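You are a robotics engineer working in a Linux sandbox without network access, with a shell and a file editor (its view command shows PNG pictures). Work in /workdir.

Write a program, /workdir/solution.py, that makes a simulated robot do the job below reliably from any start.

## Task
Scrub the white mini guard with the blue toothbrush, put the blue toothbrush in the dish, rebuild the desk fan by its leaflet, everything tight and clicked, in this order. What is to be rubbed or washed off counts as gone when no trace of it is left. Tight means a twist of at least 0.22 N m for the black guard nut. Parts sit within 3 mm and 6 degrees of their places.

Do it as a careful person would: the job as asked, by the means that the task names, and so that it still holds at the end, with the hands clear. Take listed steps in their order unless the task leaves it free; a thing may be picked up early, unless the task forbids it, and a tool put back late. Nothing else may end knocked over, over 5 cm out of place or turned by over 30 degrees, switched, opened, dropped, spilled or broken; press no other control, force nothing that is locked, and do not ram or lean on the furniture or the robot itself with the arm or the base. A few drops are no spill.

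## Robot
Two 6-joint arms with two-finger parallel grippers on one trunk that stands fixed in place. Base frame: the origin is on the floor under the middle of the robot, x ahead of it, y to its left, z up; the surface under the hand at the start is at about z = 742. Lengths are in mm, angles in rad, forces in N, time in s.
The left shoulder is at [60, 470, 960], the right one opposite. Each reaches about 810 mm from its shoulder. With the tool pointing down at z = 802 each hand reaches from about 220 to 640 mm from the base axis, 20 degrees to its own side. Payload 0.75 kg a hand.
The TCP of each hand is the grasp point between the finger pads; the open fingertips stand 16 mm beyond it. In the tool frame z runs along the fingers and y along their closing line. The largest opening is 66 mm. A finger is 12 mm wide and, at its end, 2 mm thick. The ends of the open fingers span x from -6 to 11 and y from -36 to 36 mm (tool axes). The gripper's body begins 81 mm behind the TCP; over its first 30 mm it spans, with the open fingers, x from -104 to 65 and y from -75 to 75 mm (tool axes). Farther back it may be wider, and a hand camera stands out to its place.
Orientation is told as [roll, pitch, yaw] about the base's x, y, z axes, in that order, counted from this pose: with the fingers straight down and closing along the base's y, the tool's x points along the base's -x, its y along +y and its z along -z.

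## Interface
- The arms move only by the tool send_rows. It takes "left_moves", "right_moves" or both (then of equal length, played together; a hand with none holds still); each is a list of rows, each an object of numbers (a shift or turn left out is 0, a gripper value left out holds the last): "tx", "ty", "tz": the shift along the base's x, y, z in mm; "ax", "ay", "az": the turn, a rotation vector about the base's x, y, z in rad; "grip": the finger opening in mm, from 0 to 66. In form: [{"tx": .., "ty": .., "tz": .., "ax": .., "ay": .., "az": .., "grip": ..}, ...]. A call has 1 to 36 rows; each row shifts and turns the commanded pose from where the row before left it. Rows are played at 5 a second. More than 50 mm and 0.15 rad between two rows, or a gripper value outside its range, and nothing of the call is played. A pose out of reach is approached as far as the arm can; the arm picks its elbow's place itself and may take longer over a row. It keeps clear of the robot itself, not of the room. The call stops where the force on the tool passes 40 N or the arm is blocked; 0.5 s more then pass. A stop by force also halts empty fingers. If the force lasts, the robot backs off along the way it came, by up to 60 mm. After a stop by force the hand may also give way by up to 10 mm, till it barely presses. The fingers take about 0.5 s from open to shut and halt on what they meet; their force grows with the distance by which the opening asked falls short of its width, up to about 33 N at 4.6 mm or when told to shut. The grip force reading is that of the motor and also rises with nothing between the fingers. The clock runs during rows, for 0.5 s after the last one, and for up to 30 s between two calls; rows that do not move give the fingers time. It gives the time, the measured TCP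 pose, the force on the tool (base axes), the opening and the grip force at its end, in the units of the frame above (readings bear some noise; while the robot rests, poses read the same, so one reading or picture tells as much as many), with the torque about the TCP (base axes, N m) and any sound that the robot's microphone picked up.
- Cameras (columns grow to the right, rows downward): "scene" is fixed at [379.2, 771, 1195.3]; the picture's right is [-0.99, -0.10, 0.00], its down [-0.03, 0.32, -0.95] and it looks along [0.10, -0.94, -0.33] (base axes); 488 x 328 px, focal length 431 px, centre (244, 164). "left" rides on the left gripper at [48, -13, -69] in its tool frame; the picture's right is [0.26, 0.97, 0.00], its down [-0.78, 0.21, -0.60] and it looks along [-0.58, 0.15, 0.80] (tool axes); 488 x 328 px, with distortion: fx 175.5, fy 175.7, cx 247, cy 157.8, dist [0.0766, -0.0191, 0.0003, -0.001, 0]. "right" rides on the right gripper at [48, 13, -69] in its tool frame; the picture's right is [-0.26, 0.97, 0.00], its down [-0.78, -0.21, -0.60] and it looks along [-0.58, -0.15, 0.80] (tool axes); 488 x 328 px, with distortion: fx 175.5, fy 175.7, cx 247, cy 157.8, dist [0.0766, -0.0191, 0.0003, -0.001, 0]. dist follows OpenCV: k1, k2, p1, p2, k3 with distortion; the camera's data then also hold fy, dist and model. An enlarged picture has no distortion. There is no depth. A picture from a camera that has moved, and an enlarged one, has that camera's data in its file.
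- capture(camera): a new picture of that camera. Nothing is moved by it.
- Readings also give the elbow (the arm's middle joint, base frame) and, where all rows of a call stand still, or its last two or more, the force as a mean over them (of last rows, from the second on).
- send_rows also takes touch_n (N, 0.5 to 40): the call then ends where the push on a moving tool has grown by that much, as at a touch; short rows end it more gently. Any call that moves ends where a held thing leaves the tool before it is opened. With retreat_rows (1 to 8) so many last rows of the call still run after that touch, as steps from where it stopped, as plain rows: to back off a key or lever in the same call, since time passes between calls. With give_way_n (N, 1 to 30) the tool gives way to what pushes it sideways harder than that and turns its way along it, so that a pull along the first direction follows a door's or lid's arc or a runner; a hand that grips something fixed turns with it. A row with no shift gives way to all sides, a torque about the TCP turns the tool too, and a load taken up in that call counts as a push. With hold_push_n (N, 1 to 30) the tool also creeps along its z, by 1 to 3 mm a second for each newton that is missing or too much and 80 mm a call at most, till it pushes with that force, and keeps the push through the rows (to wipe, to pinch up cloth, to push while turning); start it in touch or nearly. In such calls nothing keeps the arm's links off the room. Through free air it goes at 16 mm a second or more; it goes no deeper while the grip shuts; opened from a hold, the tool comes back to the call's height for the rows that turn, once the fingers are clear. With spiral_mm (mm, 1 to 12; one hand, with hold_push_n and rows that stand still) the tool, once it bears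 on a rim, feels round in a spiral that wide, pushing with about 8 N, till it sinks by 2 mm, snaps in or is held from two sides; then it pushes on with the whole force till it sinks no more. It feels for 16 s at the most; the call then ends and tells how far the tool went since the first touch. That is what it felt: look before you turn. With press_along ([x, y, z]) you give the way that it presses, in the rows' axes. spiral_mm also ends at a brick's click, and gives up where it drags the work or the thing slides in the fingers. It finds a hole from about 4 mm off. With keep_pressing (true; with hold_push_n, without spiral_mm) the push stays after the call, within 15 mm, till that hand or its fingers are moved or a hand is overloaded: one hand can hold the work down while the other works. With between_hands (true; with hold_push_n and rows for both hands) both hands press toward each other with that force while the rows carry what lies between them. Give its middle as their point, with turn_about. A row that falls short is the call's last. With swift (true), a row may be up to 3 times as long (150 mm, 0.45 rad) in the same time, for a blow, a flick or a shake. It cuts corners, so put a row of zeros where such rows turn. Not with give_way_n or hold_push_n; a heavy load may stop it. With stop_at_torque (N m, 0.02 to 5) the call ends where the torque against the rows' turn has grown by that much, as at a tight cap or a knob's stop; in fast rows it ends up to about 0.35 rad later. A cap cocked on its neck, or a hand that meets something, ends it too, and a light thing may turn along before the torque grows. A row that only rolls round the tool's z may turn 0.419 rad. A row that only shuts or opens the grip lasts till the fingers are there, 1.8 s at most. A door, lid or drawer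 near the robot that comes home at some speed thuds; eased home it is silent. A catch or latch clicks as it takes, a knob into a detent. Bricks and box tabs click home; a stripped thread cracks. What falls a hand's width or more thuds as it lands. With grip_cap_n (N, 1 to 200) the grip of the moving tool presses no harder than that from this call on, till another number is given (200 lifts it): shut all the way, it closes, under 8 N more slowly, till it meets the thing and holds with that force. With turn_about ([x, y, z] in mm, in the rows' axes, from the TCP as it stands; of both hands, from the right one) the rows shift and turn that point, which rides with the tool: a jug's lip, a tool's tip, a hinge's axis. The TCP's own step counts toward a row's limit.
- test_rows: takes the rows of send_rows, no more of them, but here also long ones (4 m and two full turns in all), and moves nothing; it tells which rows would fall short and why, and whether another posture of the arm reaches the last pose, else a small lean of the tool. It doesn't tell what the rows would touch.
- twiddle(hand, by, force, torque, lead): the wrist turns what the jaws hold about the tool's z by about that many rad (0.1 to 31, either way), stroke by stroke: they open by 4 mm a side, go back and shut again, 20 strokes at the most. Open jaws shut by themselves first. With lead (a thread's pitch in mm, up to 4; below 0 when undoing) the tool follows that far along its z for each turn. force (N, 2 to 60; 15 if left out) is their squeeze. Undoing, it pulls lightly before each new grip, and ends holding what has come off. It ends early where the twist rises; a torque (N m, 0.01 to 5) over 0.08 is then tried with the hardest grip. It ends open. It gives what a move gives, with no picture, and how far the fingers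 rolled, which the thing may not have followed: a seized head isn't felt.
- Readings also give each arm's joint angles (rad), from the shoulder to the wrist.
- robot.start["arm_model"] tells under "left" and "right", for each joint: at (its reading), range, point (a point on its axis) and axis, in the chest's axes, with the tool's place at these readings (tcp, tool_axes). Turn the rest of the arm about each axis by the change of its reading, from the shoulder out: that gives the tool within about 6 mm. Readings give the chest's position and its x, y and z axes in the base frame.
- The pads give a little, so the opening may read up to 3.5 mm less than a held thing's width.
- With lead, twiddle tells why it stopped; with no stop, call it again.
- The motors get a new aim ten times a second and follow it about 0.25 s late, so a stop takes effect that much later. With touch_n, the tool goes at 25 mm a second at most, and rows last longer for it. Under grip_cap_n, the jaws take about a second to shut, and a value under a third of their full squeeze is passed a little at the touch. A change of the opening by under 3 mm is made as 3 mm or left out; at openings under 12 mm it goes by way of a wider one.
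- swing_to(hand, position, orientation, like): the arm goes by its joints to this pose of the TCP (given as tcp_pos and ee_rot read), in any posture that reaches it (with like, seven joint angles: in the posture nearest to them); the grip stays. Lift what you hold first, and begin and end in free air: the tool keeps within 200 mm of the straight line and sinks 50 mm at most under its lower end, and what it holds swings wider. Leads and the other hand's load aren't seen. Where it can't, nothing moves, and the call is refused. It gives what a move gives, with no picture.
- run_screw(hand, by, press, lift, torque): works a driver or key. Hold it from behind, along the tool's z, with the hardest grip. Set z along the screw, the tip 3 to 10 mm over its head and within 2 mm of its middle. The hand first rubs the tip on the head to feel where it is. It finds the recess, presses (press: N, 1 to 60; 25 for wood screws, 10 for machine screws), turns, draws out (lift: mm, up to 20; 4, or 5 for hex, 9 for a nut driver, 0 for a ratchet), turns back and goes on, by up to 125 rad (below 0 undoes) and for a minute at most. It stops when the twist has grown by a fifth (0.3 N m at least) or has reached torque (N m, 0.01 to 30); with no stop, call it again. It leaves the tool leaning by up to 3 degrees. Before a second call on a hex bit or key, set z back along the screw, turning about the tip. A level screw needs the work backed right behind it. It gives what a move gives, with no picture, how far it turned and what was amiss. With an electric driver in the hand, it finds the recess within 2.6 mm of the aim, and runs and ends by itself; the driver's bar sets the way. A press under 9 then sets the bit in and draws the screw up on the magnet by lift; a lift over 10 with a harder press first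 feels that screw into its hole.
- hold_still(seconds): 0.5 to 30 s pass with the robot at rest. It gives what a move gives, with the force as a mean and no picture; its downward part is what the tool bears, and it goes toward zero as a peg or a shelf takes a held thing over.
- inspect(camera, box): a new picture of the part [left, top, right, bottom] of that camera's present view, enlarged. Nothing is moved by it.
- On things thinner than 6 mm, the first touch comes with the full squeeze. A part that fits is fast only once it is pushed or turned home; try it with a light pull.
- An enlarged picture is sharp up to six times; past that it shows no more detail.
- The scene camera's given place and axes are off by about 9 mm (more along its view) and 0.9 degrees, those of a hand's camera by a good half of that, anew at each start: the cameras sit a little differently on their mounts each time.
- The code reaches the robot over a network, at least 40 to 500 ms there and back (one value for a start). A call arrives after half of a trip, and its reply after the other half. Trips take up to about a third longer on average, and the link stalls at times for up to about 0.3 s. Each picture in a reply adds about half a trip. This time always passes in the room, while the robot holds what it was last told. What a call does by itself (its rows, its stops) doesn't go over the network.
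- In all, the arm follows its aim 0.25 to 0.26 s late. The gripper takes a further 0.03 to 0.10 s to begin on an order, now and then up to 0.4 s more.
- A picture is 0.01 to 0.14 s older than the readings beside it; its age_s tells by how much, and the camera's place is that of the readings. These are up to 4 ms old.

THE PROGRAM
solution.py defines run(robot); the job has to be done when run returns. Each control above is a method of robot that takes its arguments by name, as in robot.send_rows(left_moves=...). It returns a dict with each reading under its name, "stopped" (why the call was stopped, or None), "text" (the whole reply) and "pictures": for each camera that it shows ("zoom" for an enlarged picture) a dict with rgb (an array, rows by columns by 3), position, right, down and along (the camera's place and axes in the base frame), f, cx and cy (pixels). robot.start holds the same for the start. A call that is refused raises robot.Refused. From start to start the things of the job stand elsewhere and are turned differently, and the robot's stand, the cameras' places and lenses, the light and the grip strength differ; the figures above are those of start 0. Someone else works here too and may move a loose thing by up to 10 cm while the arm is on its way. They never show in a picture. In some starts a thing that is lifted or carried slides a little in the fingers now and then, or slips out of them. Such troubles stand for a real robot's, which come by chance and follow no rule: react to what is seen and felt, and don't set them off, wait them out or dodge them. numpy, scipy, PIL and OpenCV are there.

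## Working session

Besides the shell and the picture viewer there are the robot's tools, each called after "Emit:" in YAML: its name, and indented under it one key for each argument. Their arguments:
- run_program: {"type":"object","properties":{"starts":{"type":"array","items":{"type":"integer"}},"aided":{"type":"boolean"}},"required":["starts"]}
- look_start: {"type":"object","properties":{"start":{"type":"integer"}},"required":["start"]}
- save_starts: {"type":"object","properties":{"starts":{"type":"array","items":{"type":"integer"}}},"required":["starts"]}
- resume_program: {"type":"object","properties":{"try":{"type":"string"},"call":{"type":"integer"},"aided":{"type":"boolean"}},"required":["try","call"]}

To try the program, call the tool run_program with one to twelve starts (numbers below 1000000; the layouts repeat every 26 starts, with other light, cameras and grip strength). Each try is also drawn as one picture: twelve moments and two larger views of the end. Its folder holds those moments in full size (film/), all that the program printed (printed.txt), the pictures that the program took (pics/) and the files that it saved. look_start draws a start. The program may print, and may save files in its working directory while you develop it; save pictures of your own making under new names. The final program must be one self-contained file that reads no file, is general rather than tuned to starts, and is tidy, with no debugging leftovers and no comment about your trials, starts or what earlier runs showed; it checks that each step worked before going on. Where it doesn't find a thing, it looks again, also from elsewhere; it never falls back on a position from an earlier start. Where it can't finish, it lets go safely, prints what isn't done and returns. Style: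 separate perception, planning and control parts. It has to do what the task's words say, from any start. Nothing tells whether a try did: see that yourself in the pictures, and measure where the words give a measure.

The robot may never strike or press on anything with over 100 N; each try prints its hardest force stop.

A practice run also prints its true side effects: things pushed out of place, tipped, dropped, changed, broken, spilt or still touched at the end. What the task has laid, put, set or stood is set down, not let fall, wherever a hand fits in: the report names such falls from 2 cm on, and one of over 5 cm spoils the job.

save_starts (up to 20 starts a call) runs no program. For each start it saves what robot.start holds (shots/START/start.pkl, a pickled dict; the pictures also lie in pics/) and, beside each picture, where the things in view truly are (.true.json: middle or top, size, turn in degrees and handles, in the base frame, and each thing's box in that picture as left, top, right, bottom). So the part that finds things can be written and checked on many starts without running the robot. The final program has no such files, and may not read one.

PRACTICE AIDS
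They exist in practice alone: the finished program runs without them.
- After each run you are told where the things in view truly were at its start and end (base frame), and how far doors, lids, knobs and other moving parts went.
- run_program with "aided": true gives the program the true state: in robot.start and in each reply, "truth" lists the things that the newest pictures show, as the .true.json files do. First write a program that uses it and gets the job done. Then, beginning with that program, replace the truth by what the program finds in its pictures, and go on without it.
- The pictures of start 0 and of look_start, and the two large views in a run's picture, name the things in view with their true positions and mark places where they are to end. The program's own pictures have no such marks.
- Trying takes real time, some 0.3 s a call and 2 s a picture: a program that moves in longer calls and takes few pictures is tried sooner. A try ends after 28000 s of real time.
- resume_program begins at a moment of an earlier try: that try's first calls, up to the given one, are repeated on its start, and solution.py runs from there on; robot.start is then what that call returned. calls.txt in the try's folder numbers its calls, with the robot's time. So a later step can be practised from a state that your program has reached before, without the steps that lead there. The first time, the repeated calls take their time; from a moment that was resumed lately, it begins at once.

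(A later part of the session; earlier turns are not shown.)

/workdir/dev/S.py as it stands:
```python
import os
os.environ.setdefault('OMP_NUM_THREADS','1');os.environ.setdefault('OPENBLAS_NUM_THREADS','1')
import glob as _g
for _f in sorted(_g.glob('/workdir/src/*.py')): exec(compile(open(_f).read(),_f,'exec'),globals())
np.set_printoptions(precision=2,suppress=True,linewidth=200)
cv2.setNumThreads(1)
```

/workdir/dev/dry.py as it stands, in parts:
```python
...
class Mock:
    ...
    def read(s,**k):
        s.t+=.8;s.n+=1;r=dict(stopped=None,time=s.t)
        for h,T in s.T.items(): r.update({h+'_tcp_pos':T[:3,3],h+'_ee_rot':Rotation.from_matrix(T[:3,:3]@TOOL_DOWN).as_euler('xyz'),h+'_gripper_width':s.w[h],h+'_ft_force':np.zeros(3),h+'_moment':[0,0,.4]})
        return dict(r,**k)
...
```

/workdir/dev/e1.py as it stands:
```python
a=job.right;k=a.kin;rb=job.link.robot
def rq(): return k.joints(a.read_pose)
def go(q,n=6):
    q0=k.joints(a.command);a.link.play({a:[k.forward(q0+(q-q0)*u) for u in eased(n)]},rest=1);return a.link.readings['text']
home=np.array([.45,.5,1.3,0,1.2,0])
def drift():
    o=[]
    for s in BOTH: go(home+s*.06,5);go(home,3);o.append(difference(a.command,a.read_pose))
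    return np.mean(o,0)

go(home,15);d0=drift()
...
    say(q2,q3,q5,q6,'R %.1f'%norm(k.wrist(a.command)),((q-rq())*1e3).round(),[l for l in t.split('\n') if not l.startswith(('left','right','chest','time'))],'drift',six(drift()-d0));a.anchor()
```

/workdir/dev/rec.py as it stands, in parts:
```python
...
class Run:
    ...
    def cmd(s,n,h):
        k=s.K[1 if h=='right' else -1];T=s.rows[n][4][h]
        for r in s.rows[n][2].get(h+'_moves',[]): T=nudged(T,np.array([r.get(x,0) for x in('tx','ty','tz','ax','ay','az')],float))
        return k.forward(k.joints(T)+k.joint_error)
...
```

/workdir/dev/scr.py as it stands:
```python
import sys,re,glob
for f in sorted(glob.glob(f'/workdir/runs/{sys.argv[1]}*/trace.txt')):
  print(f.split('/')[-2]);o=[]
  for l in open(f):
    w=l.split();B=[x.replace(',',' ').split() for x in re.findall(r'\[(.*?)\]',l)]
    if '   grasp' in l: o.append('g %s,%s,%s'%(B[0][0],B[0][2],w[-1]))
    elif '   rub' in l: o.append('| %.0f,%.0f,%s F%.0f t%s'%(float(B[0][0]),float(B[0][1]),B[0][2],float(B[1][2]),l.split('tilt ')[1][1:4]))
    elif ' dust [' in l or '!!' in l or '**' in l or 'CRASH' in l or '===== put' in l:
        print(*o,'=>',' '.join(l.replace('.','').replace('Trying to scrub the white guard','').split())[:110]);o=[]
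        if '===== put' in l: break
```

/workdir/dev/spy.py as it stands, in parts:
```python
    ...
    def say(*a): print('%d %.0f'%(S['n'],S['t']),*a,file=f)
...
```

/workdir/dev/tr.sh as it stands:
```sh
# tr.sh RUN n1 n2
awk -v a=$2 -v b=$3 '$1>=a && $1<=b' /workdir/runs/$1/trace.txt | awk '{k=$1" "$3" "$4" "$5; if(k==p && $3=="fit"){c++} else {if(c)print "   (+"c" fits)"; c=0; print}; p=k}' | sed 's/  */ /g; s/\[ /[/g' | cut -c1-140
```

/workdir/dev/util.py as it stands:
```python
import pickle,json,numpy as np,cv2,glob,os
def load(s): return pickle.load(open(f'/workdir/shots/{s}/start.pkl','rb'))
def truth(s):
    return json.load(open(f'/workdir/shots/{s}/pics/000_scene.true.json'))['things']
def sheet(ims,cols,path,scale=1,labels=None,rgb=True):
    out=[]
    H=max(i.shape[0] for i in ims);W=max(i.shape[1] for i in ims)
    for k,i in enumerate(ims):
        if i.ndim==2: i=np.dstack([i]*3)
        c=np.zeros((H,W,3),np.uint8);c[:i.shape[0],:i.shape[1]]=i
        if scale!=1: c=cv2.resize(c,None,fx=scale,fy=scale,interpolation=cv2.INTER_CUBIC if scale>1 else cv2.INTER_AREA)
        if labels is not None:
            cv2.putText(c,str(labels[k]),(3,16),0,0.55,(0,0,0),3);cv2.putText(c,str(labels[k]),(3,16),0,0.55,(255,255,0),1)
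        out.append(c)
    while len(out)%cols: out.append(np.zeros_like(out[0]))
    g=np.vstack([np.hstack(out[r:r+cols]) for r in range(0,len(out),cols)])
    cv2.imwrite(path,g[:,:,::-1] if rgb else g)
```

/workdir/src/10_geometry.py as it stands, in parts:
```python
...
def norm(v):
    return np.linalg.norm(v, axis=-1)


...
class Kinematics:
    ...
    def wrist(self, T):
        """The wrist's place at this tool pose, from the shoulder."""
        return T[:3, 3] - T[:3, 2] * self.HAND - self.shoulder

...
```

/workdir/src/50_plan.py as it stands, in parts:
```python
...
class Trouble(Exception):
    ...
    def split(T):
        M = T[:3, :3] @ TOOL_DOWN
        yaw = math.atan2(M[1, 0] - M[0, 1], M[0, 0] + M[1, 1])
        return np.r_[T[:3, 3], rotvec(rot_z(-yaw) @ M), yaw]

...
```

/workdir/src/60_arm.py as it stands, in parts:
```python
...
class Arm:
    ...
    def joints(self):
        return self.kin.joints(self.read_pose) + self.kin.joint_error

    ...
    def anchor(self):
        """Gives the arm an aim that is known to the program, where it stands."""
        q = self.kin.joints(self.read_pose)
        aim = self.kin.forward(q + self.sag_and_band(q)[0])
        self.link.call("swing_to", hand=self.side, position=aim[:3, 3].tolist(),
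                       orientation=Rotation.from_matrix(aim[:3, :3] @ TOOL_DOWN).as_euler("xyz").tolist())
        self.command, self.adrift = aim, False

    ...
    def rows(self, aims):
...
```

```bash
cd /workdir && python3 - <<'EOF'
s=open('dev/e1.py').read();s=s[:s.index('go(home,15)')]+'''
go(home,15);d0=drift()
for q2,q3,q5,q6 in((1.118,.465,1.457,0),(1.118,.465,1.457,-1.6),(1.118,.465,1.457,-2.2),(1.118,.465,1.457,-2.69),(1.118,.465,1.2,-2.69),(1.118,.465,1.0,-2.69),(.8,.9,1.45,-2.69),(.7,.9,1.65,-2.69)):
    home[5]=q6;go(home,12);d0=drift()
    q=np.array([.47,q2,q3,0,q5,q6]);t=go(q,14)
    say(q2,q3,q5,q6,'R %.1f'%norm(k.wrist(a.command)),((q-rq())*1e3).round(),[l for l in t.split('\\n') if not l.startswith(('left','right','chest','time'))],'drift',six(drift()-d0));a.anchor()
'''
open('dev/e1.py','w').write(s)
EOF
```

```text
(no output)
```

Emit:
resume_program:
  try: "046_start56"
  call: 74

```text
start 56: the program ran to its end; ended at 251 s after 96 calls; force stops 0; side effects: none; picture: runs/048_start56/film.png
truly, at the start (base frame, mm): blue toothbrush middle [528.0, -199.0, 759.0], turned 179.0 degrees; white mini guard middle [430.0, 225.0, 769.0], turned -91.0 degrees; dish top [325.0, -71.0, 746.0], turned -90.0 degrees; teal front guard middle [662.0, -57.0, 765.0], turned 179.0 degrees; black guard nut middle [607.0, 334.0, 749.0], turned -54.0 degrees; yellow impeller middle [658.0, 193.0, 762.0], turned 97.0 degrees; orange rim cap middle [455.0, 91.0, 750.0], turned -166.0 degrees; orange rim cap middle [675.0, 315.0, 750.0], turned -115.0 degrees; dish middle [325.0, -71.0, 748.0], turned -90.0 degrees; brush rest middle [498.0, -199.0, 752.0], turned -91.0 degrees; brass thumb nut middle [315.0, 400.0, 749.0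], turned 90.0 degrees; yellow shaft cap middle [368.0, 401.0, 753.0], turned 90.0 degrees; brown lead middle [493.0, -336.0, 751.0]; brass thumb nut middle [315.0, 452.0, 749.0], turned 90.0 degrees
truly, at the end (base frame, mm): blue toothbrush middle [528.0, -199.0, 759.0], turned 179.0 degrees; white mini guard middle [430.0, 225.0, 769.0], turned -91.0 degrees; dish top [325.0, -71.0, 746.0], turned -90.0 degrees; teal front guard middle [662.0, -57.0, 765.0], turned 179.0 degrees; black guard nut middle [607.0, 334.0, 749.0], turned -54.0 degrees; yellow impeller middle [658.0, 193.0, 762.0], turned 97.0 degrees; orange rim cap middle [455.0, 91.0, 750.0], turned -166.0 degrees; orange rim cap middle [675.0, 315.0, 750.0], turned -115.0 degrees; brush rest middle [498.0, -199.0, 752.0], turned -91.0 degrees; brown lead middle [493.0, -336.0, 751.0]; blue lead middle [565.0, -335.0, 751.0]; white lead middle [637.0, -336.0, 751.0]; brown plug middle [511.0, -429.0, 770.0], turned 90.0 degrees; blue plug middle [547.0, -429.0, 770.0], turned 90.0 degrees; brown plug middle [475.0, -429.0, 770.0], turned 90.0 degrees; brass thumb nut middle [315.0, 452.0, 749.0], turned 90.0 degrees
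```

```bash
cd /workdir && cat runs/048_start56/trace.txt
```

```text
74 0 cal 0.00 [ 23.1   3.7 -10.2 -33.8  -3.5 -69.5   5.7  -4.1   2.6] [-12.3   3.   -8.1   5.1  50.3  32.3   4.3   1.1  -5.9]
92 104 1.118 0.465 1.457 0 R 600.3 [  2.   8. -48.   0.  26.  -2.] [] drift -0.9 0.9 -1.2 /-3 -3 4
103 126 1.118 0.465 1.457 -1.6 R 600.3 [  2.   6. -41.   3.  21.  -3.] [] drift -0.4 -0.4 -0.1 /-3 1 -1
114 146 1.118 0.465 1.457 -2.2 R 600.3 [  1. -12.  -5.   1.  -2.  -0.] [] drift -0.6 0.5 -1.7 /3 5 0
125 167 1.118 0.465 1.457 -2.69 R 600.4 [  3.  -7. -17.  -0.   6.  -1.] [] drift 0.4 -0.6 -0.2 /-1 -0 1
136 188 1.118 0.465 1.2 -2.69 R 600.3 [  1.  -2. -27.   3.   4.  -4.] [] drift -0.6 -0.6 0.6 /-4 -0 0
147 209 1.118 0.465 1.0 -2.69 R 600.4 [  2. -12.  -6.   3.  -7.  -3.] [] drift 0.5 0.2 0.4 /-3 0 0
158 229 0.8 0.9 1.45 -2.69 R 568.7 [  4.  -1. -26.  -0.  12.  -0.] [] drift 0.3 -0.5 -0.4 /-2 -0 4
169 250 0.7 0.9 1.65 -2.69 R 568.7 [  3.  -8. -12.   0.   6.  -0.] [] drift -0.8 1.1 -0.5 /-1 2 -1
```

```bash
cd /workdir && python3 - <<'EOF'
s=open('dev/e1.py').read();s=s[:s.index('go(home,15)')]+'''
home[5]=-2.69;go(home,25);d0=drift()
for q3 in(.47,.6):
  for q2 in (1.17,1.18,1.19,1.2,1.21):
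    q=np.array([.47 if q3<.5 else .4,q2,q3,0,1.396 if q3<.5 else .7,-2.69])
    t=go(q,14 if q2==1.17 else 2)
    say(q2,q3,'R %.1f'%norm(k.wrist(a.command)),((q-rq())*1e3).round(),[l for l in t.split('\\n') if not l.startswith(('left','right','chest','time'))],rb.test_rows(right_moves=[{'tz':-4}])['text'][:200])
  say('drift',six(drift()-d0));a.anchor()
'''
open('dev/e1.py','w').write(s)
EOF
cd dev; python3 - <<'EOF'
from rec import *
for r,h in(('046_start56','right'),('046_start55','right'),('046_start55','left'),('041_start41','left')):
    R=Run(r);k=R.K[1 if h=='right' else -1]
    A=np.array([(n,d[3][h+'_joint angles'][1],k.joints(R.cmd(n,h))[1]-k.joint_error[1]) for n,d in R.rows.items() if h+'_moves' in d[2]])
    print(r,h,[('%d:%.3f/%.3f'%tuple(a)) for a in A[np.argsort(-A[:,1])[:5]]])
EOF
```

```text
046_start56 right ['125:1.185/1.233', '132:1.180/1.234', '130:1.180/1.234', '133:1.180/1.234', '135:1.180/1.234']
046_start55 right ['116:1.162/1.150', '115:1.162/1.146', '117:1.161/1.122', '118:1.159/1.119', '120:1.159/1.117']
046_start55 left ['516:1.169/1.154', '519:1.103/1.061', '520:1.100/1.065', '522:1.094/1.051', '523:1.093/1.056']
041_start41 left ['139:1.218/1.211', '137:1.208/1.207', '138:1.208/1.210', '136:1.206/1.202', '201:1.206/1.189']
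```

Emit:
resume_program:
  try: "046_start56"
  call: 74

```text
start 56: the program ran to its end; ended at 122 s after 39 calls; force stops 0; side effects: none; picture: runs/049_start56/film.png
truly, at the start (base frame, mm): blue toothbrush middle [528.0, -199.0, 759.0], turned 179.0 degrees; white mini guard middle [430.0, 225.0, 769.0], turned -91.0 degrees; dish top [325.0, -71.0, 746.0], turned -90.0 degrees; teal front guard middle [662.0, -57.0, 765.0], turned 179.0 degrees; black guard nut middle [607.0, 334.0, 749.0], turned -54.0 degrees; yellow impeller middle [658.0, 193.0, 762.0], turned 97.0 degrees; orange rim cap middle [455.0, 91.0, 750.0], turned -166.0 degrees; orange rim cap middle [675.0, 315.0, 750.0], turned -115.0 degrees; dish middle [325.0, -71.0, 748.0], turned -90.0 degrees; brush rest middle [498.0, -199.0, 752.0], turned -91.0 degrees; brass thumb nut middle [315.0, 400.0, 749.0], turned 90.0 degrees; yellow shaft cap middle [368.0, 401.0, 753.0], turned 90.0 degrees; brown lead middle [493.0, -336.0, 751.0]; brass thumb nut middle [315.0, 452.0, 749.0], turned 90.0 degrees
truly, at the end (base frame, mm): blue toothbrush middle [528.0, -199.0, 759.0], turned 179.0 degrees; white mini guard middle [430.0, 225.0, 769.0], turned -91.0 degrees; dish top [325.0, -71.0, 746.0], turned -90.0 degrees; teal front guard middle [662.0, -57.0, 765.0], turned 179.0 degrees; black guard nut middle [607.0, 334.0, 749.0], turned -54.0 degrees; yellow impeller middle [658.0, 193.0, 762.0], turned 97.0 degrees; orange rim cap middle [455.0, 91.0, 750.0], turned -166.0 degrees; orange rim cap middle [675.0, 315.0, 750.0], turned -115.0 degrees; brush rest middle [498.0, -199.0, 752.0], turned -91.0 degrees; brown lead middle [493.0, -336.0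, 751.0]; blue lead middle [565.0, -335.0, 751.0]; white lead middle [637.0, -336.0, 751.0]; brown plug middle [511.0, -429.0, 770.0], turned 90.0 degrees; blue plug middle [547.0, -429.0, 770.0], turned 90.0 degrees; brown plug middle [475.0, -429.0, 770.0], turned 90.0 degrees; brass thumb nut middle [315.0, 452.0, 749.0], turned 90.0 degrees
```

```bash
cd /workdir && cat runs/049_start56/trace.txt
```

```text
74 0 cal 0.00 [ 23.1   3.7 -10.2 -33.8  -3.5 -69.5   5.7  -4.1   2.6] [-12.3   3.   -8.1   5.1  50.3  32.3   4.3   1.1  -5.9]
84 92 1.17 0.47 R 600.2 [ -0.   6. -41.   3.  22.  -6.] [] every row is in reach
85 94 1.18 0.47 R 600.1 [  1.   1. -30.   2.  17.  -5.] [] every row is in reach
86 95 1.19 0.47 R 600.2 [  1.  11. -32.   2.  14.  -4.] [] every row is in reach
87 96 1.2 0.47 R 600.1 [ 0. 20. -7.  2.  2. -4.] [] every row is in reach
88 98 1.21 0.47 R 600.2 [  0.  33. -27.   3.  13.  -4.] [] every row is in reach
92 104 drift -0.6 1.1 0.6 /3 2 3
94 109 1.17 0.6 R 593.6 [ -3.  -3. -25.   3.  -1.   1.] [] every row is in reach
95 110 1.18 0.6 R 593.5 [ -3.   4. -36.   6.  20.  -1.] [] every row is in reach
96 111 1.19 0.6 R 593.5 [ -2.  -1. -30.   3.  11.  -5.] [] every row is in reach
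97 113 1.2 0.6 R 593.5 [ -2.   5. -11.   4.  -3.  -5.] [] every row is in reach
98 114 1.21 0.6 R 593.5 [ -1.  15. -20.  -1.   6.  -1.] [] every row is in reach
102 121 drift -0.1 -0.2 -0.1 /1 2 4
```

```bash
cd /workdir; dev/tr.sh 046_start59 290 350 | grep -v white; cd dev; W=300 C=4 python3 rec.py 046_start59 215 233 236 279 885 888 896 900
```

```text
292 439 dust [12. 14. 13. 12. 3. 3. 3. 4.]
292 439 search
314 462 fit blue search 0.58/0.6 at [569.5 -359.7 740.7] d 4.1 -2.4 -1.9 /1 4 -57
 (+3 fits)
314 462 pick blue toothbrush right cost 2 lean 0.03 [569.5 -359.7 740.7] -> [377.3 -216.2 737.8]
318 469 fit blue pick 0.97/1.0 at [570.9 -356.4 740.7] d 1.4 3.3 -0.0 /0 0 57
321 471 fit blue take 0.90/0.9 at [571.2 -356.2 740.7] d 0.3 0.1 0.0 /0 0 4
323 473 settle 1 -0.4 -0.4 -0.4 /-2 -4 2
324 475 took 10.8
331 485 fit blue check_grasp 0.84/0.8 at [367.8 -230.1 959.1] d -4.9 0.9 -4.3 /-40 82 36
331 485 grasp [-2.3 0.1 -3.9] 0.12
332 489 set_down
336 495 fit blue check_grasp 0.87/0.8 at [368. -229.8 961.1] d -0.1 -0.6 0.1 /-6 11 -11
341 506 relax release [507.3 -355.6 765.5] [-6.7, -2.1, 7.1] 0.02
344 510 recover
350 518 dust [12. 14. 13. 13. 3. 3. 3. 4.]
350 518 pick blue toothbrush right cost 2 lean 0.08 [586.5 -355.2 733.6] -> [377.3 -216.2 737.8]
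```

View /workdir/v/a.png

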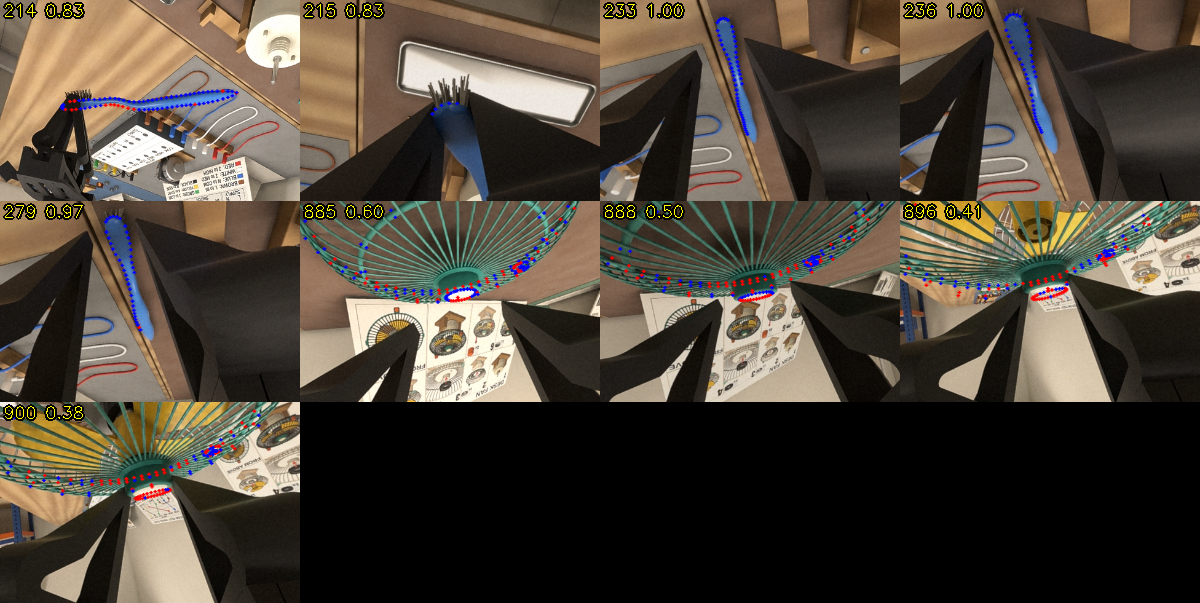

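```bash
cd /workdir && dev/tr.sh 046_start72 258 325 | grep -v white;  dev/tr.sh 046_start72 585 680 | grep -v settle; dev/tr.sh 046_start59 79 101; grep -h "fit teal" runs/046_start57/trace.txt | cut -c1-100; python3 dev/scr.py 046_start5[57]
```

```text
260 472 fit blue check_grasp 0.62/0.5 at [353.7 -218.9 938.6] d -0.6 0.5 0.0 /-1 6 10
 (+8 fits)
268 487 relax release [367.6 -46.7 765.9] [-2.6, -2.3, 2.8] -0.09
271 491 recover
278 502 dust [3. 3. 4. 12. 3. 3. 3. 3.]
278 502 pick blue toothbrush right cost 6 lean 0.01 [454. -43.7 732.9] -> [276.8 -174. 736.6]
284 513 fit blue pick 0.17/0.3 at [449.6 -46.5 732.9] d -4.4 -2.8 -0.0 /0 -0 12
284 513 recover
290 523 dust [3. 3. 4. 13. 3. 3. 3. 3.]
290 523 search
312 545 fit blue search 0.71/0.7 at [449. -66.7 735.7] d 3.2 -0.5 -6.2 /1 7 6
 (+3 fits)
312 545 pick blue toothbrush right cost 5 lean 0.09 [449. -66.7 735.7] -> [276.8 -174. 736.6]
317 554 fit blue pick 1.00/1.0 at [451.5 -65.6 735.7] d 2.5 1.1 0.0 /0 0 58
320 556 fit blue take 1.00/1.0 at [452.4 -65.4 735.7] d 0.9 0.2 0.0 /0 0 3
322 559 settle 1 0.4 0.5 0.7 /-3 10 -2
323 560 took 11.0
588 958 relax grip_nut [397.3 -149.8 861.4] [-0.6, -0.4, -0.9] 0.0
591 966 ** send_rows stopped in row 14 (right hand): the torque grew by the amount asked; the commanded pose is now the measured one None
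591 966 relax run_nut_down [397.1 -151.1 859.8] [-1.5, -0.5, 0.2] -0.17
603 987 relax grip_nut [397.2 -150.2 862.3] [-0.3, -0.3, 1.5] 0.02
640 1025 relax tighten_nut [397.4 -150.7 861.8] [2.1, 1.6, 0.3] 0.07
643 1029 !! Trying to tighten the guard nut: the nut is not tight yet.
643 1029 recover
650 1040 fit black measure 0.95/1.0 at [397.1 -150.2 839.2] d -0.0 -0.1 -0.3 /-3 2 -0
658 1053 relax grip_nut [396.5 -149.6 862.6] [1.7, 1.6, -1.7] -0.05
661 1058 ** send_rows stopped in row 6 (right hand): the torque grew by the amount asked; the commanded pose is now the measured one None
661 1058 relax run_nut_down [399. -157.2 862.2] [-3.1, -6.7, 0.6] -0.32
671 1070 relax grip_nut [397. -150.6 862.3] [0.2, 0.3, 0.9] -0.01
674 1074 relax tighten_nut [397.3 -150.6 862.1] [2.4, 0.5, 0.4] 0.56
79 97 search
100 114 fit white search 0.98/1.0 at [478.4 -8.5 742.4] d 1.0 -1.8 -2.0 /-2 -4 -23
100 114 pick white mini guard left cost 0 lean 0.43 [478.4 -8.5 742.4] -> [400. 90. 744.7]
74 79   fit teal take_stock 0.67/0.6 at [ 677.9 -211.1  742.1] d 0.4 -1.1 0.1 /3 3 -1
841 1428   fit teal pick 0.85/0.7 at [ 677.2 -210.7  742.6] d -0.7 0.4 0.5 /-3 -5 -5
844 1430   fit teal take 0.76/0.6 at [ 676.8 -210.8  742.5] d -0.3 -0.1 -0.1 /1 -1 -3
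855 1449   fit teal check_grasp 0.77/0.9 at [ 446.4 -194.2  906.3] d -0.5 1.0 -0.3 /-16 -12 2
864 1459   fit teal check_grasp 0.76/0.7 at [ 447.8 -194.6  875.7] d 0.3 -0.1 -0.0 /-10 -10 1
873 1472   fit teal measure 0.88/0.9 at [ 447.2 -194.7  875.7] d -0.6 -0.1 0.0 /5 3 -3
046_start55
=> 106 137 dust [10 12 11 13 12 13 13 13]
g -0.2,0.8,-0.05 | 0,-2,0.5 F2 t.54 | 1,-1,-0.5 F1 t.70 => 169 271 dust [ 4 13 12 13 12 12 12 2]
g -0.6,0.3,0.17 | 1,-2,-0.6 F3 t.46 => 204 346 dust [ 4 14 8 10 12 13 12 3]
g -1.2,0.1,0.27 | 2,-2,0.4 F2 t.38 => 241 419 dust [ 4 12 8 8 4 13 12 3]
g -1.3,0.2,0.34 => 258 451 !! : the toothbrush has slid in the fingers
=> 264 460 dust [ 4 12 8 9 4 13 12 3]
g 0.1,3.5,0.10 | 2,-2,-0.3 F3 t.62 | 2,-3,-1.8 F1 t.38 => 325 584 dust [ 4 13 8 9 4 2 3 3]
g -0.3,3.,0.29 => 342 617 !! : the toothbrush has slid in the fingers
=> 348 627 dust [ 4 13 8 9 4 2 3 3]
g 1.3,-0.2,0.09 | -3,-1,0. F2 t.62 => 404 728 dust [3 6 8 9 4 2 3 3]
g 1.7,-0.2,0.10 => 431 767 dust [ 2 7 8 10 5 3 3 2]
g 1.6,-0.4,0.09 | 1,-2,-1.1 F2 t.46 => 468 841 dust [ 3 6 8 10 5 3 3 2]
g 1.7,-0.5,0.30 => 485 873 !! : the toothbrush has slid in the fingers
=> 491 883 dust [ 3 5 8 10 5 3 3 3]
g -1.1,0.9,0.14 | -0,-2,-0.7 F2 t.46 | -1,-1,-0.4 F3 t.30 => 555 1008 dust [3 2 2 3 3 3 3 3]
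=> 555 1008 ===== put the toothbrush in the dish cpu 40
046_start57
=> 78 107 dust [12 13 11 13 11 11 12 13]
g 0.6,1.9,0.01 | 2,-1,-0. F0 t.70 | -0,0,-0.9 F2 t.30 | -0,-1,-1.5 F1 t.30 | -1,-3,-1.3 F2 t.70 => 161 306 dust [ 3 3 3 9 11 11 12 13]
g 0.1,-0.7,0.12 | -0,0,0.7 F2 t.30 | -3,1,0.7 F2 t.54 => 206 408 dust [ 2 3 3 3 9 10 12 11]
g -0.,-1.1,0.17 | -2,1,1. F1 t.46 => 246 483 dust [ 3 2 3 3 11 4 11 12]
g -0.7,-1.7,0.19 | -1,1,1.3 F2 t.38 => 285 556 dust [ 3 3 2 2 11 4 3 13]
g -0.9,-2.,0.22 | -2,0,1. F2 t.30 => 322 628 dust [ 3 3 3 2 11 4 3 3]
g -1.5,-2.,0.27 => 349 664 dust [ 2 3 3 3 11 3 3 3]
g -1.6,-2.2,0.27 => 376 700 dust [ 3 2 3 3 11 3 2 3]
g -1.7,-2.,0.28 => 404 737 dust [ 3 3 3 3 10 3 2 2]
g -1.6,-2.1,0.27 => 434 775 dust [ 2 4 3 3 10 3 3 3]
g -1.7,-2.,0.28 | -1,0,0.9 F1 t.38 => 472 848 dust [3 3 3 3 3 3 3 3]
=> 472 848 ===== put the toothbrush in the dish cpu 34
```

```bash
cd /workdir; wc -l src/*.py
```

```text
   18 src/00_head.py
  183 src/10_geometry.py
   40 src/12_solids.py
  222 src/20_views.py
  163 src/30_fit.py
   73 src/32_find.py
  125 src/35_parts.py
  101 src/38_bench.py
  310 src/50_plan.py
  234 src/60_arm.py
  284 src/70_hands.py
  314 src/80_job.py
 2067 total
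```

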